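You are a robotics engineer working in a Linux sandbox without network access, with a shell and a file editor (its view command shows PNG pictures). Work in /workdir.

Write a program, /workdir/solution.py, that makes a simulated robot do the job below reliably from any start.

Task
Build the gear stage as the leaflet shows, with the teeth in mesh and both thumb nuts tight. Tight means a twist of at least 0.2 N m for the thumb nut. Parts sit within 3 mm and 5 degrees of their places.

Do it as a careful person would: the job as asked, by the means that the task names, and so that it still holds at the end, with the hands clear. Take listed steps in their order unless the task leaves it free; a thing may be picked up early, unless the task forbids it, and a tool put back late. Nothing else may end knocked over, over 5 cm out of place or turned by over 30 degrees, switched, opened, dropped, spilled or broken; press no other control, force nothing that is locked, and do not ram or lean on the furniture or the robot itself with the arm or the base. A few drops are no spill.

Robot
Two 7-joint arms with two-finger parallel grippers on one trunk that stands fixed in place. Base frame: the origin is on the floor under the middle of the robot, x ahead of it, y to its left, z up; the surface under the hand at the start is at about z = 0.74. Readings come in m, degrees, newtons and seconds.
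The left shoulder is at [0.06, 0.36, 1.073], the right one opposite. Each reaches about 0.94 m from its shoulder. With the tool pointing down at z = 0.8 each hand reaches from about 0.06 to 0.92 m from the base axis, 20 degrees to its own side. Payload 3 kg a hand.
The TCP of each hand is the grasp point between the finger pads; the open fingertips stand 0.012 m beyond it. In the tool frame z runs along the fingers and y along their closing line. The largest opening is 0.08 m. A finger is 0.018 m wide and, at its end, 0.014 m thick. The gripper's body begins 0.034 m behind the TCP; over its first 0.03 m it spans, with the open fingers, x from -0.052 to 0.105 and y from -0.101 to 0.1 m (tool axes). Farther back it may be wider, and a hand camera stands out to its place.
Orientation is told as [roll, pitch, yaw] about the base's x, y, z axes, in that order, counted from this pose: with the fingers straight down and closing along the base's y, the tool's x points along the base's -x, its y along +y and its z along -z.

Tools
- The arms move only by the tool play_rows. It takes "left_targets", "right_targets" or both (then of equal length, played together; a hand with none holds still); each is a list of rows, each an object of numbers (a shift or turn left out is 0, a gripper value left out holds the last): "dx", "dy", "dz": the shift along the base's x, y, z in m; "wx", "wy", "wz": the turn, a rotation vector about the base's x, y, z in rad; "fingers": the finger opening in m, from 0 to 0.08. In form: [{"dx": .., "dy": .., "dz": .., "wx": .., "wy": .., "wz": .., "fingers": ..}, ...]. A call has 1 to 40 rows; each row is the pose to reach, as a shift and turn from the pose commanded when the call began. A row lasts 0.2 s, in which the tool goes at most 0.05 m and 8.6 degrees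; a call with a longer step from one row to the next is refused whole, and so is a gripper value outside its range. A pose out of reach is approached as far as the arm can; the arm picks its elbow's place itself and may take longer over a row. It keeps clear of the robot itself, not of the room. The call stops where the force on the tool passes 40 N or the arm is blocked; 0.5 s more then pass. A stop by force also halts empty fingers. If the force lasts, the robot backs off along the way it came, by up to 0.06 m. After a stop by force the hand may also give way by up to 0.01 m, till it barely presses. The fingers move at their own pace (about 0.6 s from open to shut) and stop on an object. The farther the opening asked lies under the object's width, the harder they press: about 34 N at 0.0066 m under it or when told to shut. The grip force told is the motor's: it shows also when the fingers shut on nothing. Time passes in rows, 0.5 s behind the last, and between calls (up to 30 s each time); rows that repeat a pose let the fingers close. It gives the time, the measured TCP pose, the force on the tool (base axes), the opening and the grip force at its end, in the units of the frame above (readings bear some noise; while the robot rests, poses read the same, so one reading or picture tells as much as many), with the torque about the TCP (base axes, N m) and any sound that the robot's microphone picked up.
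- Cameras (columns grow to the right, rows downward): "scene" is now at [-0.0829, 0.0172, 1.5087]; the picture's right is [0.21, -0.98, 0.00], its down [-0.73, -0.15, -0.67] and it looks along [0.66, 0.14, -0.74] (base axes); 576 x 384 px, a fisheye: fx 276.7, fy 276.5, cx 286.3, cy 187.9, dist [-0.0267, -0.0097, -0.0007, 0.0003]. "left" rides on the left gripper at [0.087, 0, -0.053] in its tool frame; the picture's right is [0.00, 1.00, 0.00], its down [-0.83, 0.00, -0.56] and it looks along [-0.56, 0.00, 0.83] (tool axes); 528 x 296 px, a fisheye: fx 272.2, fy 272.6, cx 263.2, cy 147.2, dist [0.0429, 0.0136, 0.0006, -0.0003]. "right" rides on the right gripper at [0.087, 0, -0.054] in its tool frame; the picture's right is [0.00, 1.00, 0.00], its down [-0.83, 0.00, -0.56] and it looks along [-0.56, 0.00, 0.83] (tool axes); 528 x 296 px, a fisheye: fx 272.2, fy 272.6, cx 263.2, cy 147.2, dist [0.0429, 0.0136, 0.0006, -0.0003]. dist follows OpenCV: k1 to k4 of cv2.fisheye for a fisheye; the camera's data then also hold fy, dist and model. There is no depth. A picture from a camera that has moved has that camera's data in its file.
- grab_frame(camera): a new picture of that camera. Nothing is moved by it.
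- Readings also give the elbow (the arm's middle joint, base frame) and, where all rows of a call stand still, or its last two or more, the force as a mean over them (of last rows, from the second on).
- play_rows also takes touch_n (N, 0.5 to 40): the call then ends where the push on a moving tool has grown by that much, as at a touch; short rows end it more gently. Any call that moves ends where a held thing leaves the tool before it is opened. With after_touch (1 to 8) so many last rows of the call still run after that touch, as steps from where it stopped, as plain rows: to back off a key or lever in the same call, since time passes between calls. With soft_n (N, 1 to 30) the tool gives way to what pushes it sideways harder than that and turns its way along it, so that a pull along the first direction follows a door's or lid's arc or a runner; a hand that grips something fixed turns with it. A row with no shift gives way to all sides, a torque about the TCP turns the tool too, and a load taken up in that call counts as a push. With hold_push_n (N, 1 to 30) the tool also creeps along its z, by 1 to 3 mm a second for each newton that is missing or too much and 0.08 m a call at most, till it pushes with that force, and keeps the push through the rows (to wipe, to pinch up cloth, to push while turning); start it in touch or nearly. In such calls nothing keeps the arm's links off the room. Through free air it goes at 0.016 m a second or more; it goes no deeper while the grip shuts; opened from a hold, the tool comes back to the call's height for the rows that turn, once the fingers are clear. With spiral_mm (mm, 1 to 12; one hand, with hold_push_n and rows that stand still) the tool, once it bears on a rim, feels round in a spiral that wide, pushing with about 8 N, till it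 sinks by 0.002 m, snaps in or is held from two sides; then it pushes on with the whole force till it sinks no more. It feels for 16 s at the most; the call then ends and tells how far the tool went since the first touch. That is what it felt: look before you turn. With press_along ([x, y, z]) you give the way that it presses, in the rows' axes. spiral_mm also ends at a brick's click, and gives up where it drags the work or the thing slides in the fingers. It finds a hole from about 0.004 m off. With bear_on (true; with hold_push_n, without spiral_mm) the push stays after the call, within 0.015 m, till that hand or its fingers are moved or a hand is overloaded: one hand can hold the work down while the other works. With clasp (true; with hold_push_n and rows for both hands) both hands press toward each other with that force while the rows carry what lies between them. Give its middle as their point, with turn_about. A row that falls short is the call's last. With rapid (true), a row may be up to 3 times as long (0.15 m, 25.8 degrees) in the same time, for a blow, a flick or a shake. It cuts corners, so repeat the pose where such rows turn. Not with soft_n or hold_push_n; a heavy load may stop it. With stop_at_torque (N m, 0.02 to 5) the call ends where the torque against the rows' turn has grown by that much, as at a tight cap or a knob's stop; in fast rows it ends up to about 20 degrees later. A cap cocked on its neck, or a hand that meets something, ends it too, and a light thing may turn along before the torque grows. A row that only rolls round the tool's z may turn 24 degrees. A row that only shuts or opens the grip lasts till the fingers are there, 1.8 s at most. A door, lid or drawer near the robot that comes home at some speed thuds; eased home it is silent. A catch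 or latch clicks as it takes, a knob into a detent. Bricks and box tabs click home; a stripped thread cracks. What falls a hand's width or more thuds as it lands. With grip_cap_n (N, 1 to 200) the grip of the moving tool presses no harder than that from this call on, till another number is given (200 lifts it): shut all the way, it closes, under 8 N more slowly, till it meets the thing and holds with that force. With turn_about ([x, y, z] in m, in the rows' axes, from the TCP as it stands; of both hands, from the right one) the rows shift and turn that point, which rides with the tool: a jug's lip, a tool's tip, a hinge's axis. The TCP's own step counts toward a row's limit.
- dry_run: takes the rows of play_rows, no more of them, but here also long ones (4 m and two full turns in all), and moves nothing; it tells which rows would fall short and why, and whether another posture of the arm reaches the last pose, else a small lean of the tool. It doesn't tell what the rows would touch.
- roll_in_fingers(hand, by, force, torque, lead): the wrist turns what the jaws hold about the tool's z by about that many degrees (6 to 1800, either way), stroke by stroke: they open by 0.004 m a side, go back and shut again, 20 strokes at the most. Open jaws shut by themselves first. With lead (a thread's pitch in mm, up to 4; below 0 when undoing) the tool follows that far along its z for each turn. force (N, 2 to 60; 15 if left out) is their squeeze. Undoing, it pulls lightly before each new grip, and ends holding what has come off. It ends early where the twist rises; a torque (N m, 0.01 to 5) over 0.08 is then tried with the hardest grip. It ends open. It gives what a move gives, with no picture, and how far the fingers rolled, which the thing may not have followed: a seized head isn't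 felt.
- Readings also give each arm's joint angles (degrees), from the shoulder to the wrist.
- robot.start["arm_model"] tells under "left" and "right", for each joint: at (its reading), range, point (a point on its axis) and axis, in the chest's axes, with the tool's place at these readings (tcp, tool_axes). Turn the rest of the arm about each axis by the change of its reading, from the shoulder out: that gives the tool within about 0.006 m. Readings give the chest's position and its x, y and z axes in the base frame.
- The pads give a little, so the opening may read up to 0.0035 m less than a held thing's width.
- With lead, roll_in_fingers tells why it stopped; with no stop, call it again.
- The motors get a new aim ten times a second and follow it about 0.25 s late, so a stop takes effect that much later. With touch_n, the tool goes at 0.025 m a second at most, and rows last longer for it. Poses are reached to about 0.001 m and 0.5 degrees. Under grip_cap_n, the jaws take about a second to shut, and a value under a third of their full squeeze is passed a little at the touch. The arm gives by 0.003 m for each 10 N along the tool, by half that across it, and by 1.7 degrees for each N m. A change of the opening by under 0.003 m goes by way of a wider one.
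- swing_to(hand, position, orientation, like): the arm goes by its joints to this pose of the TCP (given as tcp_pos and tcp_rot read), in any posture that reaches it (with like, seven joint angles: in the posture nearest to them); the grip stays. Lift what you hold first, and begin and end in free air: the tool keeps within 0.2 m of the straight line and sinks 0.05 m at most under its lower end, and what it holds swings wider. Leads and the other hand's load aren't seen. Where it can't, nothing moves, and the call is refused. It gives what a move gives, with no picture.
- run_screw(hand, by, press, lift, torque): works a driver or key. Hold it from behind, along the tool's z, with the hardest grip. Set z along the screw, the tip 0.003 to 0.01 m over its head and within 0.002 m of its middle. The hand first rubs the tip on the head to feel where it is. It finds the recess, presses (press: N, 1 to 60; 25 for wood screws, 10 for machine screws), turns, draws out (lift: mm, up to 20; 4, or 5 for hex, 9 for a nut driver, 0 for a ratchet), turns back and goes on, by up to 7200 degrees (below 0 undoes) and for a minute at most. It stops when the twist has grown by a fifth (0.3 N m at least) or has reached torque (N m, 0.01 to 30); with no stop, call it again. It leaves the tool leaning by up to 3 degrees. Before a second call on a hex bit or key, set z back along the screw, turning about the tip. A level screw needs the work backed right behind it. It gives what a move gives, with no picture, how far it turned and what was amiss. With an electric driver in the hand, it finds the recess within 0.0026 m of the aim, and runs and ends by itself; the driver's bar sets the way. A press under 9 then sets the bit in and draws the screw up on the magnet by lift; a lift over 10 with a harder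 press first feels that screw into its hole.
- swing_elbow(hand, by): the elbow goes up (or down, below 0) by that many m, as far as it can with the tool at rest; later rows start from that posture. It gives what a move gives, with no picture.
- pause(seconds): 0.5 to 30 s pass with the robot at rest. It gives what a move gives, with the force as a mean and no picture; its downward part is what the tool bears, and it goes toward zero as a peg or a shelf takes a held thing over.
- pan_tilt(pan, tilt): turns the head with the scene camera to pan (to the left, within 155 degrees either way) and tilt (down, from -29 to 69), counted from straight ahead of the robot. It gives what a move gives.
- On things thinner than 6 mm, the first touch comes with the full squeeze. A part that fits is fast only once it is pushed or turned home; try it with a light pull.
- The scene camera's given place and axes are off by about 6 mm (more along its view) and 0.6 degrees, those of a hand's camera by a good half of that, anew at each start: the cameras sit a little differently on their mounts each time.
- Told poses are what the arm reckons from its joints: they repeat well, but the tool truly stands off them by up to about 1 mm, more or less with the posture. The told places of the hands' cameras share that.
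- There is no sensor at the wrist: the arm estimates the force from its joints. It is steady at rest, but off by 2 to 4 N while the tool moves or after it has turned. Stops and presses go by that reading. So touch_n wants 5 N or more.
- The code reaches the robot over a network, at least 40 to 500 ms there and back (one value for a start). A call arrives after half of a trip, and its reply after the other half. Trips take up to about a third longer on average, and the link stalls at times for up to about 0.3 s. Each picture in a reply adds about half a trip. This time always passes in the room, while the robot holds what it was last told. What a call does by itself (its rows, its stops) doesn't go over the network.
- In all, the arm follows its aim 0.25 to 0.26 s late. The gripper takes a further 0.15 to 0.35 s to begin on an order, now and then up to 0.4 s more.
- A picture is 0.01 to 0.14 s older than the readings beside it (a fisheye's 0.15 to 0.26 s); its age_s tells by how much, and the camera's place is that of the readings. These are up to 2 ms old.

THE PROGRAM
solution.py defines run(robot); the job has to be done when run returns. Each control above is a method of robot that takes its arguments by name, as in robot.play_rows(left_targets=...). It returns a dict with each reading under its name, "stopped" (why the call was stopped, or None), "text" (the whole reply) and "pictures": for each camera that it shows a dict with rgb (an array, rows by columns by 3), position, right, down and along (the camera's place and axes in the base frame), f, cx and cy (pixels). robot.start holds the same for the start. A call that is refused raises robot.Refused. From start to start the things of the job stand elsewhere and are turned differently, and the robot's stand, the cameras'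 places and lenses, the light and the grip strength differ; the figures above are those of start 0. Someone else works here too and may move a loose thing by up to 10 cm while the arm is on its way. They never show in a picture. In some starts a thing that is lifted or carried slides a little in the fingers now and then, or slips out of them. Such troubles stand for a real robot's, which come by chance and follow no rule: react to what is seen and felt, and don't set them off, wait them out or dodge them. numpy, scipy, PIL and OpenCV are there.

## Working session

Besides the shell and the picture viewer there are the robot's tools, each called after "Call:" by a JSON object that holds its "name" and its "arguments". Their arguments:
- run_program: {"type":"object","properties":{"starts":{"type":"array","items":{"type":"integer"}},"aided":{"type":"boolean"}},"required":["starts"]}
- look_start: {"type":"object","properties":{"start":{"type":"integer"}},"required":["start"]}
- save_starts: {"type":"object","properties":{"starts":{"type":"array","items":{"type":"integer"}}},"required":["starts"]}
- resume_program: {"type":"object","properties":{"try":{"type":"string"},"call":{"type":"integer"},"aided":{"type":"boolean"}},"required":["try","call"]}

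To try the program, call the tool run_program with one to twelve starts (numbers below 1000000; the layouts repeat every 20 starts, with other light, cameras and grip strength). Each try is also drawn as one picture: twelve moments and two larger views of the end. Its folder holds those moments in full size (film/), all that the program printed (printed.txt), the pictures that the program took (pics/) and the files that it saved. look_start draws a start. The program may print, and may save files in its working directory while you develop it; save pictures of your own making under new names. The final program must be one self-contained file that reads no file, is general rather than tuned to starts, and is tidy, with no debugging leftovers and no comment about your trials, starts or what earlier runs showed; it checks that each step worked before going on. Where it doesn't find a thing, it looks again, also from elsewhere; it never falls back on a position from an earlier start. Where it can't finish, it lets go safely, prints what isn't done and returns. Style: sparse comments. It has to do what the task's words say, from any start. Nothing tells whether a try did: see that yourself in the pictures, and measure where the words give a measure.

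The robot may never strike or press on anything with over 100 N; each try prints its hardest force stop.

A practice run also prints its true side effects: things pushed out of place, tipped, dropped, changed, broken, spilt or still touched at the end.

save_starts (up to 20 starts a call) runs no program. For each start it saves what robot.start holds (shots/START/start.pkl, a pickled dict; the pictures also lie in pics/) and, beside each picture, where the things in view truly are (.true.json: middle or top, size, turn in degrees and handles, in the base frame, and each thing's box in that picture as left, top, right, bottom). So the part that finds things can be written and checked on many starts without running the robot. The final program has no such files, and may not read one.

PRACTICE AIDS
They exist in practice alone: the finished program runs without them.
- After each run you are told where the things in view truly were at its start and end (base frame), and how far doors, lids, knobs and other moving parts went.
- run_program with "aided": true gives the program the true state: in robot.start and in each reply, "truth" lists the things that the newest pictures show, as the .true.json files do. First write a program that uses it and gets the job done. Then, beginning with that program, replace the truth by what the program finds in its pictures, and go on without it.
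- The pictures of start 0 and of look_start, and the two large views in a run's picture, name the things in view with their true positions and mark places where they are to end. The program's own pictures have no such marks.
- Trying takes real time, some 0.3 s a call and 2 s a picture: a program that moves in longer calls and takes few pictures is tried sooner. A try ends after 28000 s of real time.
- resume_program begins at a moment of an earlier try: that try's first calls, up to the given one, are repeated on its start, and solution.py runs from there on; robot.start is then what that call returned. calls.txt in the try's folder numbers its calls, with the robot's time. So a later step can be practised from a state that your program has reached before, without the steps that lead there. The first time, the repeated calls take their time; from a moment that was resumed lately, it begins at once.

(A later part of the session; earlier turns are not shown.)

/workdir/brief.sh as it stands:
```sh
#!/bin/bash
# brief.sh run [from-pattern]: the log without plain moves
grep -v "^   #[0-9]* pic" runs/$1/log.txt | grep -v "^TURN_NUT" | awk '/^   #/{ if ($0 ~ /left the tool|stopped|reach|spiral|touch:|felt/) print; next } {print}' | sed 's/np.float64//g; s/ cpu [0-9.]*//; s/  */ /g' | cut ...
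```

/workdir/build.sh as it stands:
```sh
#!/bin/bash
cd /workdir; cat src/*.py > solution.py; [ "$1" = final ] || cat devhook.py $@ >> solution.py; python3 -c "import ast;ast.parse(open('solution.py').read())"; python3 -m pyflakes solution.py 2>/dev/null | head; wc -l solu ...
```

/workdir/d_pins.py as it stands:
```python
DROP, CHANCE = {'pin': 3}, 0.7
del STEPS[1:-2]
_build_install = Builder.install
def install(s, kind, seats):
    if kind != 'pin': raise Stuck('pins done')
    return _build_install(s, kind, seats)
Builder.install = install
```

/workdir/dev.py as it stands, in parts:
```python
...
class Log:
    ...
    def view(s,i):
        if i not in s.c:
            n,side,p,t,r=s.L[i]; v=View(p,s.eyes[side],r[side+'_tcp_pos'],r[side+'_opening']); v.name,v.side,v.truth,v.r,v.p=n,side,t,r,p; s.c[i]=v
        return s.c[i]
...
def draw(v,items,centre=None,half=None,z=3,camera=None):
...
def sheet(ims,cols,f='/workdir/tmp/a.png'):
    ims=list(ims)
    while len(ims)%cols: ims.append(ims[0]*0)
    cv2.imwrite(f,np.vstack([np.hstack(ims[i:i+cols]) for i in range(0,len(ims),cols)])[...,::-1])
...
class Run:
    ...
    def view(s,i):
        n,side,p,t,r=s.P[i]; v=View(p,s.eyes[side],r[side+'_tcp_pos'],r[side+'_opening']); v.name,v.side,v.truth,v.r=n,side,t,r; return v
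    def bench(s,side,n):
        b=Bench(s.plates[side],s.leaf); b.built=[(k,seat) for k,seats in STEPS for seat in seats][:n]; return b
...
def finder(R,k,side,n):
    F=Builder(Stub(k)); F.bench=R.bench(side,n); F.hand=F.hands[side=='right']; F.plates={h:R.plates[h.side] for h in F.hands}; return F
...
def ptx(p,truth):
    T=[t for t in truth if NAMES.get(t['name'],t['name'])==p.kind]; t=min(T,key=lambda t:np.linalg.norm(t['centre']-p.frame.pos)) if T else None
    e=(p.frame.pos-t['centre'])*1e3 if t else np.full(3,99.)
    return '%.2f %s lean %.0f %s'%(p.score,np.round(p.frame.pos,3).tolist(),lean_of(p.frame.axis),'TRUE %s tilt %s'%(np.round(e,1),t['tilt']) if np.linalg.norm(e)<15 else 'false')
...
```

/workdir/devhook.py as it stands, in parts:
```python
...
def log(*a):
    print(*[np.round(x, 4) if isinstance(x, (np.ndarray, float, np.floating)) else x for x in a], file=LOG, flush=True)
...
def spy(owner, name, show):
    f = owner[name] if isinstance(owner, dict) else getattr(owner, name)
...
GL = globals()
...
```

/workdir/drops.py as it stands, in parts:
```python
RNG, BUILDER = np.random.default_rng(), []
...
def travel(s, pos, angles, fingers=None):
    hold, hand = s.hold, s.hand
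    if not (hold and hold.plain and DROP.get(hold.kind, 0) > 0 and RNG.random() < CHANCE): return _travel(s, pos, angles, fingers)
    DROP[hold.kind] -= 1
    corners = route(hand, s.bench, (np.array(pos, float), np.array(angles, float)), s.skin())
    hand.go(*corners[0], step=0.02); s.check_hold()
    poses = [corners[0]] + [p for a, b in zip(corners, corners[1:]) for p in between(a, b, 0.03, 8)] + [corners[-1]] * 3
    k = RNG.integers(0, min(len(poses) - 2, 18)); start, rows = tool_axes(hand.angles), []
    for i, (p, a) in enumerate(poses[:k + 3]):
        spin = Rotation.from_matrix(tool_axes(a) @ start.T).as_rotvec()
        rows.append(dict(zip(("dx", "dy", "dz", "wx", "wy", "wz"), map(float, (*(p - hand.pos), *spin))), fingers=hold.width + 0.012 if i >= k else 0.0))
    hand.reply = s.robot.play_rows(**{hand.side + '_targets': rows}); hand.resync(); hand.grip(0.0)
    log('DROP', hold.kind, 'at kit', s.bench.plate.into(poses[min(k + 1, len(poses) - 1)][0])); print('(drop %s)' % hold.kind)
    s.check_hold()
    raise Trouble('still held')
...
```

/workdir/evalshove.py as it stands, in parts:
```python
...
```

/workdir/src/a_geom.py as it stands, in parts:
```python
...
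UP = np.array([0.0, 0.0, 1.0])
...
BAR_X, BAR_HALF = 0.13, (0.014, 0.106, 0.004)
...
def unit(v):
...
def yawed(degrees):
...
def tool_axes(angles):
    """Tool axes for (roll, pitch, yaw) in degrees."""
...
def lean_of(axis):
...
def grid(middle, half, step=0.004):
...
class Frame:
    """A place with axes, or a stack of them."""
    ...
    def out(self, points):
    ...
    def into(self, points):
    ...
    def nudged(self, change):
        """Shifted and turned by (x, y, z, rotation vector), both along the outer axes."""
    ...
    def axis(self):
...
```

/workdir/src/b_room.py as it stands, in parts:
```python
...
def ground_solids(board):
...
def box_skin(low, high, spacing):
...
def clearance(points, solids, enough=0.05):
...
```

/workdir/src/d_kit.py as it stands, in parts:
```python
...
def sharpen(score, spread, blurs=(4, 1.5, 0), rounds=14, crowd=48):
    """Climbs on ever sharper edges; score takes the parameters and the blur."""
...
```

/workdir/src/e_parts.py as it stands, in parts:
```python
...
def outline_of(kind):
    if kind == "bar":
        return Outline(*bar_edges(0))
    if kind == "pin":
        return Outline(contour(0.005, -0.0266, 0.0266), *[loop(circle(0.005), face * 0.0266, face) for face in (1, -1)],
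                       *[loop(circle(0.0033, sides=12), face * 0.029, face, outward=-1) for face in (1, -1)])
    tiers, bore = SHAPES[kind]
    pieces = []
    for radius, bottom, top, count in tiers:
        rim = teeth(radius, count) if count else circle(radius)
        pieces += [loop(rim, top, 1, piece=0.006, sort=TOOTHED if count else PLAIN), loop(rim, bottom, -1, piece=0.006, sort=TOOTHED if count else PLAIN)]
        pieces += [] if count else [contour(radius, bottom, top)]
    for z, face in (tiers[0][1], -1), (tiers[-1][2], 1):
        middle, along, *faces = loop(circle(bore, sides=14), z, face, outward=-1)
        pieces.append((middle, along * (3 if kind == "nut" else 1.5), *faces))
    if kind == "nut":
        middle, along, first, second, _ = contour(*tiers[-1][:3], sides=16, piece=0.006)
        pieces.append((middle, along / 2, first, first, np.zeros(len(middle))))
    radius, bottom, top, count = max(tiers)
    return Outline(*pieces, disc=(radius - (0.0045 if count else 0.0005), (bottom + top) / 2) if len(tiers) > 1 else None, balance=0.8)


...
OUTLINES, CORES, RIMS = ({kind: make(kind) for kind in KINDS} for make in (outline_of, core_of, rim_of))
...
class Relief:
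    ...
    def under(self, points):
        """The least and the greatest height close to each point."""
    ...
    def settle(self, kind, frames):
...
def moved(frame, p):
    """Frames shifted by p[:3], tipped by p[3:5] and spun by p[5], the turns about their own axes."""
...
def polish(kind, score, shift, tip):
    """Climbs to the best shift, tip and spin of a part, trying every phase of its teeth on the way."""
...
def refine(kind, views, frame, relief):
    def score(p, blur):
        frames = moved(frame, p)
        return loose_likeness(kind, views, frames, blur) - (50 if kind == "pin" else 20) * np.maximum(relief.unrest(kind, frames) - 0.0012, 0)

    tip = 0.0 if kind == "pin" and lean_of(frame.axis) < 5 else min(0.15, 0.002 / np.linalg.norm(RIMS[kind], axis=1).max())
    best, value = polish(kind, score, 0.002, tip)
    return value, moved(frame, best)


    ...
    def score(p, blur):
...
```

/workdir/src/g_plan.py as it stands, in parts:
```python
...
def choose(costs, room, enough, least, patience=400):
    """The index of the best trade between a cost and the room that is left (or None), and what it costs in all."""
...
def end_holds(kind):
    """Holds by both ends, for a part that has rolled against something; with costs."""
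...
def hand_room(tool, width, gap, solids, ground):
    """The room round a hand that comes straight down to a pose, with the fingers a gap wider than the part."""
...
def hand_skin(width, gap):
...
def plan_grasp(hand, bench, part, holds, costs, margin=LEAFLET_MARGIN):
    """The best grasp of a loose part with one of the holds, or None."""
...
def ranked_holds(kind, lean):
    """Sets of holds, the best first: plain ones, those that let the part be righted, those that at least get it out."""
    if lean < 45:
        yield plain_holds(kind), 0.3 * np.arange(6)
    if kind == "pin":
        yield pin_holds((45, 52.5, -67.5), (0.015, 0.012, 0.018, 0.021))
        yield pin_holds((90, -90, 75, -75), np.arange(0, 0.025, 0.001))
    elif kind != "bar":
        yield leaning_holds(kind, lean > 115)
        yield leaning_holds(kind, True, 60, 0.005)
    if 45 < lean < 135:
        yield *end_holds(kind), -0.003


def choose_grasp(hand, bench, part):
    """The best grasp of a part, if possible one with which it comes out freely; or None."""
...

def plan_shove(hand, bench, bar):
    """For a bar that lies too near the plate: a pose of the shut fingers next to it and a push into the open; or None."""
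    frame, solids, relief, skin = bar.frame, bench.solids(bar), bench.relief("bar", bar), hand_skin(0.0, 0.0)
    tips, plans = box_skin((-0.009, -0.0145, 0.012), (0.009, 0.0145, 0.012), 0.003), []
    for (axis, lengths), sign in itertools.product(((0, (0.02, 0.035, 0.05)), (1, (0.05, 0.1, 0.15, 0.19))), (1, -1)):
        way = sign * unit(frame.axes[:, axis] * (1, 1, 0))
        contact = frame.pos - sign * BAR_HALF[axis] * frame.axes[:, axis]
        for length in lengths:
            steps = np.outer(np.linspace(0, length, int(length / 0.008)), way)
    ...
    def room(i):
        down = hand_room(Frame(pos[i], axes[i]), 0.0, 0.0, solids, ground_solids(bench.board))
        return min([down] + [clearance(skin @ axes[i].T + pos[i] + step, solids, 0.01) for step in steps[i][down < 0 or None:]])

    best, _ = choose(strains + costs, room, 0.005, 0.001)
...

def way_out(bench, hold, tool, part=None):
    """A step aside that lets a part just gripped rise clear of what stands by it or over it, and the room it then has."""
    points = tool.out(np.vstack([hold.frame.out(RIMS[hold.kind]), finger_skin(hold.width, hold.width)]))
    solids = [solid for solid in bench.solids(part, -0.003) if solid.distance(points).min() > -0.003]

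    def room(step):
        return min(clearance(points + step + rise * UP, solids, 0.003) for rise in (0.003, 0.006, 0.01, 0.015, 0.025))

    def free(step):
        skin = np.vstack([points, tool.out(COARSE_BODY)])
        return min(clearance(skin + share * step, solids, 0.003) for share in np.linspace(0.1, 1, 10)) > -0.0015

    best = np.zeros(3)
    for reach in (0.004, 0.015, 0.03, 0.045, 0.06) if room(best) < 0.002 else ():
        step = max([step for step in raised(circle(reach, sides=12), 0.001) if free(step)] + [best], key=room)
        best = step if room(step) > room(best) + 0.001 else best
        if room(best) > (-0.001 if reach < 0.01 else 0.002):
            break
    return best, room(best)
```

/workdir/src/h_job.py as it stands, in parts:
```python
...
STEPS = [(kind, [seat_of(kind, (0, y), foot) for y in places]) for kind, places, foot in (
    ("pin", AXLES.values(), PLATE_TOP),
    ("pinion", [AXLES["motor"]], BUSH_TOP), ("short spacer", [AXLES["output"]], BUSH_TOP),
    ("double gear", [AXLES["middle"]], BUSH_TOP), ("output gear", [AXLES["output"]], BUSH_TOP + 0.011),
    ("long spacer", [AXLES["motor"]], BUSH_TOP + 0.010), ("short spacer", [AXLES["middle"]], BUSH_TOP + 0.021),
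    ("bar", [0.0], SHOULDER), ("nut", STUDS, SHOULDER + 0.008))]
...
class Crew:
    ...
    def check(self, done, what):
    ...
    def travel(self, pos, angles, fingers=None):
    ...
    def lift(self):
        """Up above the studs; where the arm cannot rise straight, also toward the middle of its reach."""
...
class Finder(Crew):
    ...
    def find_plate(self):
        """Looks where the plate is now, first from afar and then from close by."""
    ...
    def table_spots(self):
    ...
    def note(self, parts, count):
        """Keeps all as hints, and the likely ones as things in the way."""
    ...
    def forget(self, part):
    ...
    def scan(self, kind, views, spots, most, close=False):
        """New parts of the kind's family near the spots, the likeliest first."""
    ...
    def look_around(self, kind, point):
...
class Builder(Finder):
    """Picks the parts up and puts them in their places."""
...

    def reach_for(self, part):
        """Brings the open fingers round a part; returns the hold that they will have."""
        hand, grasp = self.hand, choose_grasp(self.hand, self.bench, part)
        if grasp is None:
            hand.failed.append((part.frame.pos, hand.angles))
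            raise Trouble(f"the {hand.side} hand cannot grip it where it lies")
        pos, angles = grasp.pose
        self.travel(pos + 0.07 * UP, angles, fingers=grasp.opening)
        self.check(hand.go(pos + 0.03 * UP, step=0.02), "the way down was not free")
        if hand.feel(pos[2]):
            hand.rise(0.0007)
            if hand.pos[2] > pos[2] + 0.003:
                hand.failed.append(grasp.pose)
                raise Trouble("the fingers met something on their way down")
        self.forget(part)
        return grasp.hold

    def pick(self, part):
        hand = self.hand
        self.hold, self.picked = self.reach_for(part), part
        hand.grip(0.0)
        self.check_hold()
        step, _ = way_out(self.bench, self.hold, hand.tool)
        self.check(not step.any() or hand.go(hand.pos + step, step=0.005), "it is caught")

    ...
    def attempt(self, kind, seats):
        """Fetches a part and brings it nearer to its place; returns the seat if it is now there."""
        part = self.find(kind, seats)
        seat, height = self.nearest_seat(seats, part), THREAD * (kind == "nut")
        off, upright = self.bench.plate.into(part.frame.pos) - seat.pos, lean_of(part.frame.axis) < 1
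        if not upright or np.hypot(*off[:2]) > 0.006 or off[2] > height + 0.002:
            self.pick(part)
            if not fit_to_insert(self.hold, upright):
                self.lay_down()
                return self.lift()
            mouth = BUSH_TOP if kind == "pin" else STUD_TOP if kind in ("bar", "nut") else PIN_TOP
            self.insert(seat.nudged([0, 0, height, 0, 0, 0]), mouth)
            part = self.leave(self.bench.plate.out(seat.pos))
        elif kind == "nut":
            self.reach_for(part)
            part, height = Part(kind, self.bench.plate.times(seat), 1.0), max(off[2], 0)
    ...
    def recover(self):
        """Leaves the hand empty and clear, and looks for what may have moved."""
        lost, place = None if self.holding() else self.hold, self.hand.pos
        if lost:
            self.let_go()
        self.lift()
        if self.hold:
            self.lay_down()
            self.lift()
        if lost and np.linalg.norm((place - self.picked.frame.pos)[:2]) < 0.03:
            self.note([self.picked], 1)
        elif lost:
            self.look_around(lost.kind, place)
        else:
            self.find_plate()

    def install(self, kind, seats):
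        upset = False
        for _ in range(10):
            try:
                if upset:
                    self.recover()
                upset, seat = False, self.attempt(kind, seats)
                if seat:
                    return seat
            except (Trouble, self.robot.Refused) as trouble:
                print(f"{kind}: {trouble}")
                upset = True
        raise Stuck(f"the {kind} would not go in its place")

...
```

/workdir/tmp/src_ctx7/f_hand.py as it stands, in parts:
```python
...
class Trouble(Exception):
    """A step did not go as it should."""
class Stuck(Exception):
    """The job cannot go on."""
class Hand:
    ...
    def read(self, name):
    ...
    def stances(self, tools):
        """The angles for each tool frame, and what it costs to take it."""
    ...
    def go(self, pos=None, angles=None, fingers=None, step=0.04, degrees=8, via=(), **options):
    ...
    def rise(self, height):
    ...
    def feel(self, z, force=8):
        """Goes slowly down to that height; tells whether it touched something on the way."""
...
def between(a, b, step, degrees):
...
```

```bash
cd /workdir && python3 - <<'E'
import re
s=open('src/g_plan.py').read()
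old='''        down = hand_room(Frame(pos[i], axes[i]), 0.0, 0.0, solids, ground_solids(bench.board))
        return min([down] + [clearance(skin @ axes[i].T + pos[i] + step, solids, 0.01) for step in steps[i][down < 0 or None:]])
'''
new='''        down = hand_room(Frame(pos[i], axes[i]), 0.0, 0.0, solids, ground_solids(bench.board))
        return down if down < 0 else min(down, *(clearance(skin @ axes[i].T + pos[i] + step, solids, 0.01) for step in steps[i]))
'''
assert old in s
open('src/g_plan.py','w').write(s.replace(old,new))
E
time python3 evalshove.py
```

```text
0.107 | 0 | 5 | r from [84. -2. 24.] ang [-0. 12.  5.] by [20.  2.] 1.2s | grasp
0.115 | 0 | 0 | grasp
0.085 | -0.01 | -12 | r from [62. -5. 24.] ang [  0.  12. -12.] by [34. -7.] 0.9s | grasp
0.088 | 0 | 0 | r from [ 88. 123.  22.] ang [  0.   0. 180.] by [  -0. -150.] 1.8s | grasp
0.075 | 0.01 | 3 | r from [ 68. 133.  22.] ang [  0.   0. 183.] by [   8. -150.] 2.9s | grasp
0.058 | 0 | 0 | r from [ 60. 124.  24.] ang [ 0. 12.  0.] by [  -0. -150.] 1.5s | grasp
0.066 | 0.02 | -3 | r from [  62. -103.   24.] ang [ 0. 12. -3.] by [  8. 150.] 1.3s | grasp
-0.06 | 0 | 0 | r from [-63. 123.  24.] ang [  0. -12.   0.] by [  -0. -150.] 1.2s | grasp
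-0.08 | 0.01 | 6 | r from [-93. 133.  22.] ang [0. 0. 6.] by [  16. -149.] 0.5s | grasp
-0.1 | 0 | 0 | r from [-74.   0.  22.] ang [0. 0. 0.] by [-50.  -0.] 0.4s | grasp
0.025 | 0 | 0 | grasp
0.107 | 0 | 5 | r from [84. -2. 24.] ang [-0. 12.  5.] by [20.  2.] 1.0s | grasp
0.115 | 0 | 0 | grasp
0.085 | -0.01 | -12 | r from [62. -5. 24.] ang [  0.  12. -12.] by [34. -7.] 0.8s | grasp
0.088 | 0 | 0 | r from [ 88. 123.  22.] ang [  0.   0. 180.] by [  -0. -150.] 1.9s | grasp
0.075 | 0.01 | 3 | r from [ 68. 133.  22.] ang [  0.   0. 183.] by [   8. -150.] 3.1s | grasp
0.058 | 0 | 0 | r from [  61. -123.   24.] ang [ 0. 12.  0.] by [  0. 150.] 1.5s | grasp
0.066 | 0.02 | -3 | r from [  63. -103.   24.] ang [ 0. 12. -3.] by [  8. 150.] 1.2s | grasp
-0.06 | 0 | 0 | r from [-63. 123.  24.] ang [  0. -12.   0.] by [  -0. -150.] 1.4s | grasp
-0.08 | 0.01 | 6 | r from [ -67. -113.   22.] ang [0. 0. 6.] by [-16. 149.] 0.6s | grasp
-0.1 | 0 | 0 | r from [-74.   0.  22.] ang [0. 0. 0.] by [-35.  -0.] 0.4s | grasp
0.025 | 0 | 0 | grasp
real	0m28.792s
user	0m28.828s
sys	0m0.098s
```

```bash
cd /workdir && ./brief.sh runs/026_start87 200 | sed -n '/ATTEMPT bar/,$p' | head -70; ls runs/026_start87 runs/026_start87/film
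```

```text
runs/026_start87:
calls.txt
film
film.png
log.pkl
log.txt
pics
printed.txt
solution.py

runs/026_start87/film:
00_0s.png
01_27s.png
02_85s.png
03_111s.png
04_143s.png
05_183s.png
06_254s.png
07_315s.png
08_396s.png
09_490s.png
10_676s.png
11_764s.pnggrep: runs/runs/026_start87/log.txt: No such file or directory
```

```bash
cd /workdir && ./brief.sh 026_start87 220 | sed -n '/ATTEMPT bar/,$p' | head -50; echo; ./brief.sh 026_start83 220 | sed -n '/ATTEMPT bar/,$p' | head -40
```

```text
ATTEMPT bar t 499.8
SCAN bar 
 bar 0.64 [0.5847 0.0197 0.765 ] lean 0 err [-0.3 -0.3 -0. ] tilt 0
FIT_STANDING bar 1 0.6681 [-0.0024 0.1003 -0.7846] err [-0.3 -0.2 -0.8] tilt 0
CHOOSE_GRASP left bar 0.1433 True [0. 0. 0.006] 0.042 [0.5847 0.0197 0.771 ] [ 0. 0. -90.2665]
 #313 t517 l [0.4551, 0.0189, 0.8644] [0.3, -0.4, -90.2] 0.0 [0.4, 1.0, 0.0] q3 -27.3 ez 1.353 stopped in row 5 (left hand): the held thing left the tool; the commanded pose is now the measured one
TROUBLE bar the bar is not in the fingers
FIT_STANDING bar 2 -0.1581 [ 0.2448 -0.1679 1.2399] err [-106.3 -0.8 50.2] tilt 0
SCAN bar 
 bar 0.58 [0.563 0.0203 0.765 ] lean 0 err [ 1. 0.3 -0. ] tilt 0 
 bar 0.35 [0.5633 0.1079 0.765 ] lean 0 err [ 1.3 87.9 -0. ] tilt 0
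ATTEMPT bar t 523.8
SCAN bar 
 bar 0.36 [0.562 0.018 0.7652] lean 2 err [-0. -2. 0.2] tilt 0
FIT_STANDING bar 1 0.4508 [ 0.4716 -0.2145 -0.214 ] err [ 0.4 -2.2 -0. ] tilt 0
CHOOSE_GRASP left bar None
TROUBLE bar the left hand cannot grip it where it lies
LOCATE 1.0981 [0.4548 0.0214 0.74 ] 0.1999
FIND_PLATE [0.4548 0.0195 0.74 ] -0.106
ATTEMPT bar t 545.7
SCAN bar 
 bar 0.26 [0.5558 0.0185 0.7723] lean 2 err [-6.2 -1.5 7.3] tilt 0
SCAN bar 
 bar 0.27 [0.5631 0.0139 0.773 ] lean 0 err [ 1.1 -6.1 8. ] tilt 0
SCAN bar 
 bar 0.33 [0.5698 0.0145 0.775 ] lean 5 err [ 7.8 -5.5 10. ] tilt 0
FIT_STANDING bar 1 0.4986 [ 0.2102 0.787 -5.5732] err [ 8. -4.7 4.5] tilt 0
CHOOSE_GRASP right bar 0.9969 True [0. 0. 0.0095] 0.042 [0.569 0.0147 0.7845] [-4.582 1.0497 90.1554]
TROUBLE bar the bar is not in the fingers
ATTEMPT bar t 582.1
SCAN bar 
 bar 0.19 [0.5635 0.011 0.7721] lean 4 err [ 1.5 -9. 7.1] tilt 0
SCAN bar 
 bar 0.26 [0.567 0.0187 0.7706] lean 5 err [ 5. -1.3 5.6] tilt 0
SCAN bar 
 bar 0.52 [0.5638 0.0205 0.7654] lean 1 err [1.8 0.5 0.4] tilt 0
FIT_STANDING bar 1 0.6232 [-0.096 -0.2648 -0.1248] err [1.7 0.2 0.3] tilt 0
CHOOSE_GRASP right bar None
TROUBLE bar the right hand cannot grip it where it lies
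LOCATE 1.1702 [0.4542 0.019 0.74 ] -0.0694
FIND_PLATE [0.4554 0.0192 0.74 ] -0.2221
ATTEMPT bar t 611.8
SCAN bar 
 bar 0.35 [0.5628 0.0209 0.765 ] lean 1 err [0.8 0.9 0. ] tilt 0
FIT_STANDING bar 1 0.4845 [-0.1729 -2.5645 -0.1576] err [ 0.7 -1.6 -0.1] tilt 0
CHOOSE_GRASP right bar None
TROUBLE bar the right hand cannot grip it where it lies
LOCATE 1.2153 [0.4541 0.0158 0.74 ] -0.1325
FIND_PLATE [0.454 0.0204 0.74 ] 0.0126
ATTEMPT bar t 634.6

ATTEMPT bar t 364.4
SCAN bar 
 bar 0.55 [ 0.5856 -0.1301 0.7646] lean 2 err [ 0.6 -0.1 -0.4] tilt 0
FIT_STANDING bar 1 0.5979 [-0.224 -0.4535 0.1697] err [ 0.4 -0.5 -0.2] tilt 0
CHOOSE_GRASP right bar 0.0895 True [0. 0. 0.006] 0.042 [ 0.5854 -0.1301 0.7706] [-1.7715 -0.259 89.5966]
DROP bar pitch 0 at kit [ 0.0609 -0.0005 0.13 ]
TROUBLE bar the bar is not in the fingers
FIT_STANDING bar 2 -0.1904 [-0.1043 -0.3326 1.9736] err [-85.1 9. 56. ] tilt 176
SCAN bar 
 bar 0.67 [ 0.5407 -0.1406 0.7597] lean 4 err [ 0.7 -0.6 -0.3] tilt 176 
 bar 0.41 [ 0.5218 -0.2264 0.753 ] lean 0 err [-18.2 -86.4 -7. ] tilt 176
ATTEMPT bar t 391.5
SCAN bar 
 bar 0.52 [ 0.5408 -0.1391 0.7609] lean 4 err [0.8 0.9 0.9] tilt 176
FIT_STANDING bar 1 0.587 [ 0.2314 -0.0458 -0.9883] err [ 1. 0.8 -0. ] tilt 176
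CHOOSE_GRASP right bar None
TROUBLE bar the right hand cannot grip it where it lies
LOCATE 1.1462 [ 0.4541 -0.1311 0.74 ] -0.0121
FIND_PLATE [ 0.4547 -0.1309 0.74 ] -0.1489
ATTEMPT bar t 425.9
SCAN bar 
 bar 0.43 [ 0.5409 -0.1396 0.7623] lean 1 err [0.9 0.4 2.3] tilt 176
FIT_STANDING bar 1 0.5928 [-1.3283 0.3905 -2.6089] err [-0.5 0.8 -0.3] tilt 176
CHOOSE_GRASP left bar None
TROUBLE bar the left hand cannot grip it where it lies
LOCATE 1.0566 [ 0.454 -0.1302 0.74 ] -0.085
FIND_PLATE [ 0.4548 -0.1308 0.74 ] 0.3498
ATTEMPT bar t 448.2
SCAN bar 
 bar 0.48 [ 0.5402 -0.14 0.7599] lean 4 err [ 0.2 -0. -0.1] tilt 176
FIT_STANDING bar 1 0.6045 [0.3636 0.4153 0.311 ] err [0.6 0.4 0.2] tilt 176
CHOOSE_GRASP right bar None
TROUBLE bar the right hand cannot grip it where it lies
LOCATE 1.1379 [ 0.4555 -0.1317 0.74 ] 0.012
FIND_PLATE [ 0.4551 -0.1312 0.74 ] 0.1242
ATTEMPT bar t 492.7
SCAN bar 
 bar 0.46 [ 0.5426 -0.1397 0.7621] lean 1 err [2.6 0.3 2.1] tilt 176
FIT_STANDING bar 1 0.639 [ 0.0404 0.031 -0.0477] err [2.7 0.3 2. ] tilt 176
CHOOSE_GRASP left bar None
```

```bash
cd /workdir && grep -n "pic\b\|ATTEMPT bar\|DROP" runs/026_start83/log.txt | sed -n '/ATTEMPT bar/,$p' | head -14;  grep -n "pic\b\|ATTEMPT bar\|DROP" runs/026_start87/log.txt | sed -n '/ATTEMPT bar/,$p' | head -22 | tr '\n' ' '
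```

```text
335:ATTEMPT bar t 364.4
337:   #218 pic 61 right
339:   #220 pic 62 right
353:DROP bar pitch 0 at kit [ 0.0609 -0.0005  0.13  ]
357:   #232 pic 63 right
359:   #234 pic 64 right
364:ATTEMPT bar t 391.5
366:   #236 pic 65 right
368:   #238 pic 66 right
379:   #244 pic 67 left
381:   #246 pic 68 left
384:   #248 pic 69 left
386:   #250 pic 70 left
388:   #252 pic 71 left
477:ATTEMPT bar t 499.8 479:   #305 pic 88 left 481:   #307 pic 89 left 495:   #316 pic 90 left 497:   #318 pic 91 left 502:ATTEMPT bar t 523.8 504:   #320 pic 92 left 506:   #322 pic 93 left 514:   #325 pic 94 left 516:   #327 pic 95 left 519:   #329 pic 96 left 521:   #331 pic 97 left 523:   #333 pic 98 left 525:ATTEMPT bar t 545.7 529:   #337 pic 99 right 531:   #339 pic 100 right 535:   #341 pic 101 right 539:   #343 pic 102 right 551:ATTEMPT bar t 582.1 553:   #351 pic 103 right 555:   #353 pic 104 right 560:   #356 pic 105 right 
```

```bash
cd /workdir && python3 - <<'E'
from dev import *
R=Run('026_start83'); S=Run('026_start87')
ims=[draw(v,[],z=1) for v in (R.view(61),R.view(65),S.view(92),S.view(99))]
sheet(ims,2)
E
```

```text
(no output)
```

View /workdir/tmp/a.png

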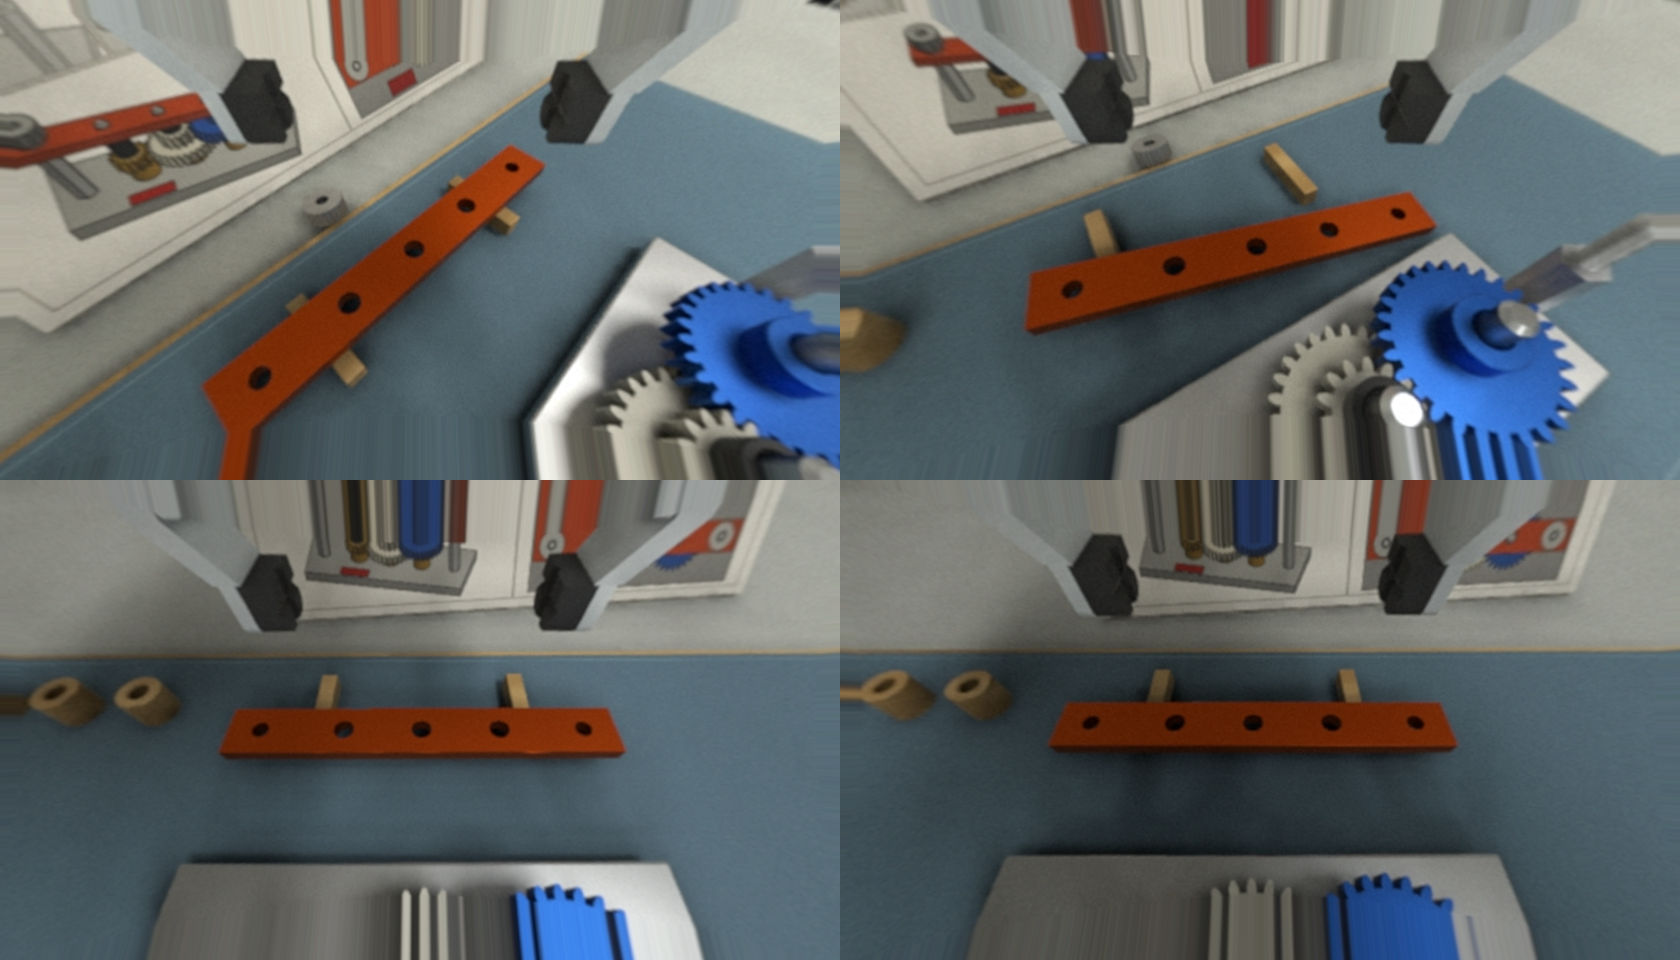

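```bash
cd /workdir && python3 - <<'E'
s=open('src/e_parts.py').read()
old='''    if kind == "bar":
        return yawed(np.arange(0, 180, 4))
'''
new='''    if kind == "bar":
        tips = [(pitch, 0) for pitch in (0, 6, -6, 15, -15, 26, -26)] + [(0, roll) for roll in (35, -35, 90)]
        return Rotation.from_euler("yxz", [(roll, pitch, yaw) for pitch, roll in tips for yaw in range(0, 180, 5)], degrees=True).as_matrix()
'''
assert old in s; s=s.replace(old,new)
old='''    tip = 0.0 if kind == "pin" and lean_of(frame.axis) < 5 else min(0.15, 0.002 / np.linalg.norm(RIMS[kind], axis=1).max())
    best, value = polish(kind, score, 0.002, tip)
    return value, moved(frame, best)
'''
new='''    if kind == "bar":
        best, value = sharpen(score, (0.004, 0.004, 0.003, 0.04, 0.2, 0.04), rounds=10)
    else:
        upright_pin = kind == "pin" and lean_of(frame.axis) < 5
        best, value = polish(kind, score, 0.002, 0.0 if upright_pin else min(0.15, 0.002 / np.linalg.norm(RIMS[kind], axis=1).max()))
    return value, moved(frame, best)
'''
assert old in s; s=s.replace(old,new)
open('src/e_parts.py','w').write(s)
E
cat > evalbar.py <<'E'
from dev import *
import re
for run in sys.argv[1:]:
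    R=Run(run); k=int(run.split('start')[1]); L=open('runs/%s/log.txt'%run).read().split('\n'); pics=[]; on=False; seen=0
    for i,l in enumerate(L):
        on=on or l.startswith('ATTEMPT bar')
        m=re.match(r'\s+#\d+ pic (\d+)',l)
        if m: pics.append(int(m.group(1)))
        if on and l.startswith('SCAN bar'):
            V=[R.view(j) for j in pics[-2:]]; T=[t for v in V for t in v.truth if t['name']=='bridge bar']
            if not T or V[0].side!=V[1].side: continue
            F=finder(R,k,V[0].side,9); c=V[1].camera; aim=c.pos+c.axis*(c.pos[2]-0.76)/-c.axis[2]; far=c.pos[2]>0.95; t=time.time()
            if far: sp=F.table_spots(); P=F.scan('bar',V,sp[np.linalg.norm(sp-aim[:2],axis=1)<.14],2)
            else: P=F.scan('bar',V,grid(np.array(T[-1]['centre'])+(0.004,-0.003,0),0.018,0.003),1,close=True)
            print(run,pics[-2:],'far' if far else 'near','kit',np.round(F.bench.plate.into(T[-1]['centre'])*1e3),'yaw',T[-1]['yaw'],'| was',L[i+1].split()[1:2],'now',[ptx(p,T[-1:])+' yaw %.0f'%p.frame.yaw for p in P[:1]],'%.1fs'%(time.time()-t))
            seen+=1
            if seen>int(os.environ.get('N',99)): break
E
N=8 python3 evalbar.py 026_start87 026_start83
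```

```text
026_start87 [88, 89] near kit [130.   1.  25.] yaw -90.0 | was ['0.64'] now ['0.64 [0.585, 0.02, 0.765] lean 0 TRUE [-0.3 -0.3 -0. ] tilt 0 yaw -0'] 3.5s
026_start87 [90, 91] far kit [107.   1.  25.] yaw -90.0 | was ['0.58'] now ['0.58 [0.563, 0.02, 0.765] lean 0 TRUE [ 1.1  0.3 -0. ] tilt 0 yaw -0'] 7.6s
026_start87 [92, 93] near kit [107.   1.  25.] yaw -90.0 | was ['0.36'] now ['0.61 [0.563, 0.019, 0.764] lean 6 TRUE [ 0.9 -0.8 -0.8] tilt 0 yaw -0'] 3.7s
026_start87 [99, 100] near kit [106.   1.  25.] yaw -90.0 | was ['0.26'] now ['0.48 [0.563, 0.021, 0.762] lean 6 TRUE [ 1.3  1.1 -3.1] tilt 0 yaw -0'] 4.0s
026_start87 [100, 101] near kit [106.   1.  25.] yaw -90.0 | was ['0.27'] now ['0.60 [0.563, 0.021, 0.765] lean 2 TRUE [ 1.1  0.5 -0.3] tilt 0 yaw -0'] 3.1s
026_start87 [101, 102] near kit [106.   1.  25.] yaw -90.0 | was ['0.33'] now ['0.62 [0.563, 0.02, 0.765] lean 2 TRUE [ 1.2  0.4 -0.4] tilt 0 yaw 179'] 2.8s
026_start87 [103, 104] near kit [106.   1.  25.] yaw -90.0 | was ['0.19'] now ['0.49 [0.563, 0.02, 0.763] lean 4 TRUE [ 1.   0.4 -2.3] tilt 0 yaw -0'] 4.2s
026_start87 [104, 105] near kit [106.   1.  25.] yaw -90.0 | was ['0.26'] now ['0.55 [0.562, 0.021, 0.765] lean 0 TRUE [ 0.4  0.5 -0. ] tilt 0 yaw -0'] 3.7s
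026_start87 [105, 106] near kit [106.   1.  25.] yaw -90.0 | was ['0.52'] now ['0.66 [0.563, 0.021, 0.765] lean 0 TRUE [ 1.4  0.6 -0. ] tilt 0 yaw -0'] 3.0s
026_start83 [61, 62] near kit [130.   1.  25.] yaw -90.0 | was ['0.55'] now ['0.55 [0.586, -0.13, 0.765] lean 2 TRUE [ 0.7 -0.  -0.5] tilt 0 yaw -0'] 3.0s
026_start83 [63, 64] far kit [85. -9. 20.] yaw -102.0 | was ['0.67'] now ['0.68 [0.541, -0.141, 0.76] lean 5 TRUE [ 0.7 -0.6 -0.3] tilt 176 yaw 168'] 9.1s
026_start83 [65, 66] near kit [85. -9. 20.] yaw -102.0 | was ['0.52'] now ['0.63 [0.541, -0.141, 0.76] lean 4 TRUE [ 0.5 -0.7  0.4] tilt 176 yaw 168'] 3.7s
026_start83 [72, 73] near kit [85. -9. 20.] yaw -102.0 | was ['0.43'] now ['0.67 [0.54, -0.14, 0.759] lean 4 TRUE [ 0.1 -0.2 -1.1] tilt 176 yaw 168'] 3.4s
026_start83 [79, 80] near kit [85. -9. 20.] yaw -102.0 | was ['0.48'] now ['0.63 [0.54, -0.14, 0.76] lean 4 TRUE [ 0.2 -0.1 -0.3] tilt 176 yaw 168'] 3.0s
026_start83 [86, 87] near kit [85. -9. 20.] yaw -102.0 | was ['0.46'] now ['0.65 [0.541, -0.14, 0.759] lean 4 TRUE [ 0.9  0.2 -0.6] tilt 176 yaw 168'] 2.8s
026_start83 [93, 94] near kit [85. -9. 20.] yaw -102.0 | was ['0.38'] now ['0.59 [0.541, -0.14, 0.759] lean 4 TRUE [ 0.9 -0.  -1. ] tilt 176 yaw 168'] 2.9s
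026_start83 [100, 101] near kit [85. -9. 20.] yaw -102.0 | was ['0.37'] now ['0.58 [0.541, -0.14, 0.76] lean 8 TRUE [0.5 0.  0.1] tilt 176 yaw 167'] 2.8s
026_start83 [107, 108] near kit [85. -9. 20.] yaw -102.0 | was ['0.55'] now ['0.67 [0.54, -0.14, 0.761] lean 4 TRUE [ 0.3 -0.   0.9] tilt 176 yaw 168'] 2.8s
```

```bash
cd /workdir && python3 - <<'E'
s=open('src/e_parts.py').read()
old='''        best, value = sharpen(score, (0.004, 0.004, 0.003, 0.04, 0.2, 0.04), rounds=10)
'''
new='''        # Its roll hardly shows, so lying flat is preferred.
        best, value = sharpen(lambda p, blur: score(p, blur) - 0.3 * np.abs(moved(frame, p).axes[:, 2, ::2].prod(1)),
                              (0.004, 0.004, 0.003, 0.04, 0.2, 0.04))
'''
assert old in s; s=s.replace(old,new)
open('src/e_parts.py','w').write(s)

s=open('src/g_plan.py').read()
a=s.index('def plan_shove'); b=s.index('def way_out')
new='''def shoves(bench, bar):
    """Free pushes of the bar, sideways or lengthwise, as (point of contact, steps)."""
    frame, solids = bar.frame, bench.solids(bar)
    along = unit(frame.axes[:, 1] * (1, 1, 0))
    across = np.cross(UP, along)
    sideways = across, across * (np.abs(across @ frame.axes) @ BAR_HALF), (0.02, 0.035, 0.05)
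    lengthwise = along, frame.axes[:, 1] * BAR_HALF[1], (0.05, 0.1, 0.15, 0.19)
    for (way, face, lengths), sign in itertools.product((sideways, lengthwise), (1, -1)):
        for length in lengths:
            steps = np.outer(np.linspace(0, length, int(length / 0.008)), sign * way)
            if clearance((frame.out(RIMS["bar"]) + steps[:, None]).reshape(-1, 3) + 0.002 * UP, solids) > -0.003:
                yield frame.pos - sign * face, steps


def plan_shove(hand, bench, bar):
    """For a bar that cannot be gripped where it lies: a pose of the shut fingers next to it and a push into the open; or None."""
    solids, relief, skin = bench.solids(bar), bench.relief("bar", bar), hand_skin(0.0, 0.0)
    tips, plans = box_skin((-0.009, -0.0145, 0.012), (0.009, 0.0145, 0.012), 0.003), []
    heading = np.degrees(np.arctan2(-bar.frame.axes[0, 1], bar.frame.axes[1, 1]))
    for contact, steps in shoves(bench, bar):
        way, length = unit(steps[-1]), np.linalg.norm(steps[-1])
        there = Frame([bar.frame.pos + steps[-1]], [yawed(heading)])
        relief.settle("bar", there)
        grasp = plan_grasp(hand, bench, bar._replace(frame=there[0]), *next(ranked_holds("bar", 0)))
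        cost = min(grasp.cost, 1) + length if grasp else 2.5 - 5 * length
        for yaw, pitch, aside in itertools.product((0, 180), (0, 12, 24, -12), (0, 0.008, -0.008)):
            axes = tool_axes((0, pitch, heading + yaw))
            ends = tips @ axes.T
            pos = contact - ends.mean(0) - (0.003 + np.ptp(ends @ way) / 2) * way + aside * np.cross(UP, way)
            height = max(relief.under(pos + ends + steps[:, None])[..., 1].max() + 0.0015, contact[2] - 0.004)
            pos[2] = height - ends[:, 2].min()
            plans += [(pos, axes, steps, cost + abs(pitch) / 100 + 20 * abs(aside))] if height < contact[2] + 0.001 else []
    if not plans:
        return None
    pos, axes, steps, costs = zip(*plans)
    angles, strains = hand.stances(Frame(pos, axes))

    def room(i):
        down = hand_room(Frame(pos[i], axes[i]), 0.0, 0.0, solids, ground_solids(bench.board))
        return down if down < 0 else min(down, *(clearance(skin @ axes[i].T + pos[i] + step, solids, 0.01) for step in steps[i]))

    best, _ = choose(strains + costs, room, 0.005, 0.001)
    return None if best is None else ((pos[best], angles[best]), steps[best][-1])


'''
s=s[:a]+new+s[b:]
old='''    if 45 < lean < 135:
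        yield *end_holds(kind), -0.003
'''
new='''    if 45 < lean < 135 and kind != "bar":
        yield *end_holds(kind), -0.003
'''
assert old in s; s=s.replace(old,new)
open('src/g_plan.py','w').write(s)

s=open('src/h_job.py').read()
old=s[s.index('    def reach_for(self, part):'):s.index('    def pick(self, part):')]
new='''    def give_up_on(self, part):
        self.hand.failed.append((part.frame.pos, self.hand.angles))
        raise Trouble(f"the {self.hand.side} hand cannot get at it where it lies")

    def reach_down(self, pose, opening):
        hand, (pos, angles) = self.hand, pose
        self.travel(pos + 0.07 * UP, angles, fingers=opening)
        self.check(hand.go(pos + 0.03 * UP, step=0.02), "the way down was not free")
        if hand.feel(pos[2]):
            hand.rise(0.0007)
            if hand.pos[2] > pos[2] + 0.003:
                hand.failed.append(pose)
                raise Trouble("the fingers met something on their way down")

    def reach_for(self, part):
        """Brings the open fingers round a part; returns the hold that they will have."""
        grasp = choose_grasp(self.hand, self.bench, part) or self.give_up_on(part)
        self.reach_down(grasp.pose, grasp.opening)
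        self.forget(part)
        return grasp.hold

    def shove(self, bar):
        """Pushes the bar with the shut fingers to where the hand has room to grip it."""
        hand = self.hand
        pose, push = plan_shove(hand, self.bench, bar) or self.give_up_on(bar)
        self.reach_down(pose, 0.0)
        start, gap = hand.pos, 0.003 * unit(push)
        if not hand.go(start + gap + push, step=0.005, touch_n=12):
            hand.failed.append(pose)
        hand.go(hand.pos - gap)
        self.forget(bar)
        self.note([bar._replace(frame=bar.frame.nudged([*(hand.pos - start), 0, 0, 0]))], 1)
        self.lift()

'''
s=s.replace(old,new)
old='''            self.pick(part)
            if not fit_to_insert'''
new='''            if kind == "bar" and not choose_grasp(self.hand, self.bench, part):
                return self.shove(part)
            self.pick(part)
            if not fit_to_insert'''
assert old in s; s=s.replace(old,new)
old='''        if lost and np.linalg.norm((place - self.picked.frame.pos)[:2]) < 0.03:
            self.note([self.picked], 1)
        elif lost:
            self.look_around(lost.kind, place)
        else:
            self.find_plate()
'''
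new='''        if lost and np.linalg.norm((place - self.picked.frame.pos)[:2]) < 0.03:
            return self.note([self.picked], 1)
        if lost:
            self.look_around(lost.kind, place)
        self.find_plate()
'''
assert old in s; s=s.replace(old,new)
open('src/h_job.py','w').write(s)
E
N=8 python3 evalbar.py 026_start87 026_start83 | cut -c1-200; python3 evalshove.py | head -11
```

```text
026_start87 [88, 89] near kit [130.   1.  25.] yaw -90.0 | was ['0.64'] now ['0.64 [0.585, 0.02, 0.765] lean 0 TRUE [-0.3 -0.3 -0. ] tilt 0 yaw -0'] 3.2s
026_start87 [90, 91] far kit [107.   1.  25.] yaw -90.0 | was ['0.58'] now ['0.58 [0.563, 0.02, 0.765] lean 0 TRUE [ 1.1  0.3 -0. ] tilt 0 yaw -0'] 6.6s
026_start87 [92, 93] near kit [107.   1.  25.] yaw -90.0 | was ['0.36'] now ['0.61 [0.563, 0.019, 0.765] lean 0 TRUE [ 0.5 -0.7 -0. ] tilt 0 yaw -0'] 3.3s
026_start87 [99, 100] near kit [106.   1.  25.] yaw -90.0 | was ['0.26'] now ['0.45 [0.563, 0.021, 0.762] lean 3 TRUE [ 0.7  1.1 -2.7] tilt 0 yaw 180'] 3.3s
026_start87 [100, 101] near kit [106.   1.  25.] yaw -90.0 | was ['0.27'] now ['0.59 [0.563, 0.02, 0.765] lean 0 TRUE [ 1.1  0.5 -0. ] tilt 0 yaw -1'] 3.0s
026_start87 [101, 102] near kit [106.   1.  25.] yaw -90.0 | was ['0.33'] now ['0.62 [0.563, 0.02, 0.765] lean 0 TRUE [ 1.3  0.2 -0. ] tilt 0 yaw 179'] 2.7s
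026_start87 [103, 104] near kit [106.   1.  25.] yaw -90.0 | was ['0.19'] now ['0.47 [0.563, 0.02, 0.763] lean 3 TRUE [ 0.9  0.4 -2.4] tilt 0 yaw -0'] 3.6s
026_start87 [104, 105] near kit [106.   1.  25.] yaw -90.0 | was ['0.26'] now ['0.55 [0.562, 0.02, 0.765] lean 0 TRUE [ 0.4  0.5 -0. ] tilt 0 yaw -0'] 3.4s
026_start87 [105, 106] near kit [106.   1.  25.] yaw -90.0 | was ['0.52'] now ['0.65 [0.564, 0.021, 0.765] lean 0 TRUE [ 1.5  0.5 -0. ] tilt 0 yaw 180'] 2.8s
026_start83 [61, 62] near kit [130.   1.  25.] yaw -90.0 | was ['0.55'] now ['0.54 [0.586, -0.13, 0.765] lean 0 TRUE [ 0.5 -0.3 -0. ] tilt 0 yaw -0'] 3.3s
026_start83 [63, 64] far kit [85. -9. 20.] yaw -102.0 | was ['0.67'] now ['0.67 [0.541, -0.141, 0.759] lean 4 TRUE [ 0.7 -0.6 -0.5] tilt 176 yaw 168'] 9.8s
026_start83 [65, 66] near kit [85. -9. 20.] yaw -102.0 | was ['0.52'] now ['0.62 [0.54, -0.141, 0.76] lean 4 TRUE [ 0.5 -0.7  0.4] tilt 176 yaw 168'] 3.8s
026_start83 [72, 73] near kit [85. -9. 20.] yaw -102.0 | was ['0.43'] now ['0.66 [0.54, -0.14, 0.759] lean 4 TRUE [ 0.1 -0.2 -1.1] tilt 176 yaw 168'] 3.9s
026_start83 [79, 80] near kit [85. -9. 20.] yaw -102.0 | was ['0.48'] now ['0.63 [0.54, -0.14, 0.76] lean 4 TRUE [ 0.2 -0.2 -0.3] tilt 176 yaw 168'] 3.9s
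026_start83 [86, 87] near kit [85. -9. 20.] yaw -102.0 | was ['0.46'] now ['0.64 [0.541, -0.14, 0.759] lean 4 TRUE [ 0.9  0.1 -0.6] tilt 176 yaw 168'] 3.7s
026_start83 [93, 94] near kit [85. -9. 20.] yaw -102.0 | was ['0.38'] now ['0.59 [0.541, -0.14, 0.759] lean 4 TRUE [ 0.9 -0.  -1. ] tilt 176 yaw 168'] 3.5s
026_start83 [100, 101] near kit [85. -9. 20.] yaw -102.0 | was ['0.37'] now ['0.62 [0.54, -0.14, 0.759] lean 4 TRUE [ 0.1 -0.2 -0.5] tilt 176 yaw 168'] 3.5s
026_start83 [107, 108] near kit [85. -9. 20.] yaw -102.0 | was ['0.55'] now ['0.67 [0.54, -0.14, 0.761] lean 4 TRUE [0.3 0.  0.8] tilt 176 yaw 168'] 3.3s
0.107 | 0 | 5 | r from [84. -2. 35.] ang [-0. 12.  5.] by [20.  2.] 1.4s | grasp
0.115 | 0 | 0 | grasp
0.085 | -0.01 | -12 | r from [62. -5. 35.] ang [  0.  12. -12.] by [34. -7.] 0.8s | grasp
0.088 | 0 | 0 | r from [ 88. 123.  22.] ang [  0.   0. 180.] by [  -0. -150.] 1.6s | grasp
0.075 | 0.01 | 3 | r from [ 68. 133.  22.] ang [  0.   0. 183.] by [   8. -150.] 2.8s | grasp
0.058 | 0 | 0 | r from [ 60. 124.  24.] ang [ 0. 12.  0.] by [  -0. -150.] 1.4s | grasp
0.066 | 0.02 | -3 | r from [  62. -103.   24.] ang [ 0. 12. -3.] by [  8. 150.] 1.2s | grasp
-0.06 | 0 | 0 | r from [-63. 123.  24.] ang [  0. -12.   0.] by [  -0. -150.] 1.1s | grasp
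-0.08 | 0.01 | 6 | r from [-93. 133.  22.] ang [0. 0. 6.] by [  16. -149.] 0.5s | grasp
-0.1 | 0 | 0 | r from [-74.   0.  22.] ang [0. 0. 0.] by [-50.   0.] 0.4s | grasp
0.025 | 0 | 0 | grasp
```

```bash
cd /workdir && grep -n "def shove\|def give_up_on\|def reach_down\|def shoves\|def plan_shove" src/*.py && sed -i 's/        for _ in range(10):\n            try/XX/' src/h_job.py && python3 - <<'E'
s=open('src/h_job.py').read()
old='''        upset = False
        for _ in range(10):'''
assert old in s
open('src/h_job.py','w').write(s.replace(old,'''        upset = False
        for _ in range(12):'''))
s=open('drops.py').read()
s=s.replace("between(a, b, 0.03, 8)","between(a, b, SPACING(), 8)")
open('drops.py','w').write(s)
E
cat > d_bar.py <<'E'

DROP, CHANCE = {'bar': 3}, 1.0
SPACING = lambda: RNG.choice([0.01, 0.01, 0.02])
del STEPS[-1:]
STEPS.append(("nut", []))
E
echo 'SPACING = lambda: 0.03' >> d_pins.py
./build.sh d_bar.py drops.py
```

```text
src/g_plan.py:287:def shoves(bench, bar):
src/g_plan.py:301:def plan_shove(hand, bench, bar):
src/h_job.py:324:    def give_up_on(self, part):
src/h_job.py:328:    def reach_down(self, pose, opening):
src/h_job.py:345:    def shove(self, bar):
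1931 solution.py
```

```bash
cd /workdir && cat > d_bar.py <<'E'

DROP, CHANCE = {'bar': 3}, 1.0
SPACING = lambda: RNG.choice([0.01, 0.01, 0.02])
_install = Builder.install
def install(s, kind, seats):
    if kind == 'nut': raise Stuck('(test ends before the nuts)')
    return _install(s, kind, seats)
Builder.install = install
spy(GL, 'plan_shove', lambda r, h, b, p: (h.side,) + ((b.plate.into(r[0][0]), r[0][1], r[1]) if r else (None,)))
E
./build.sh d_bar.py drops.py
```

```text
1935 solution.py
```

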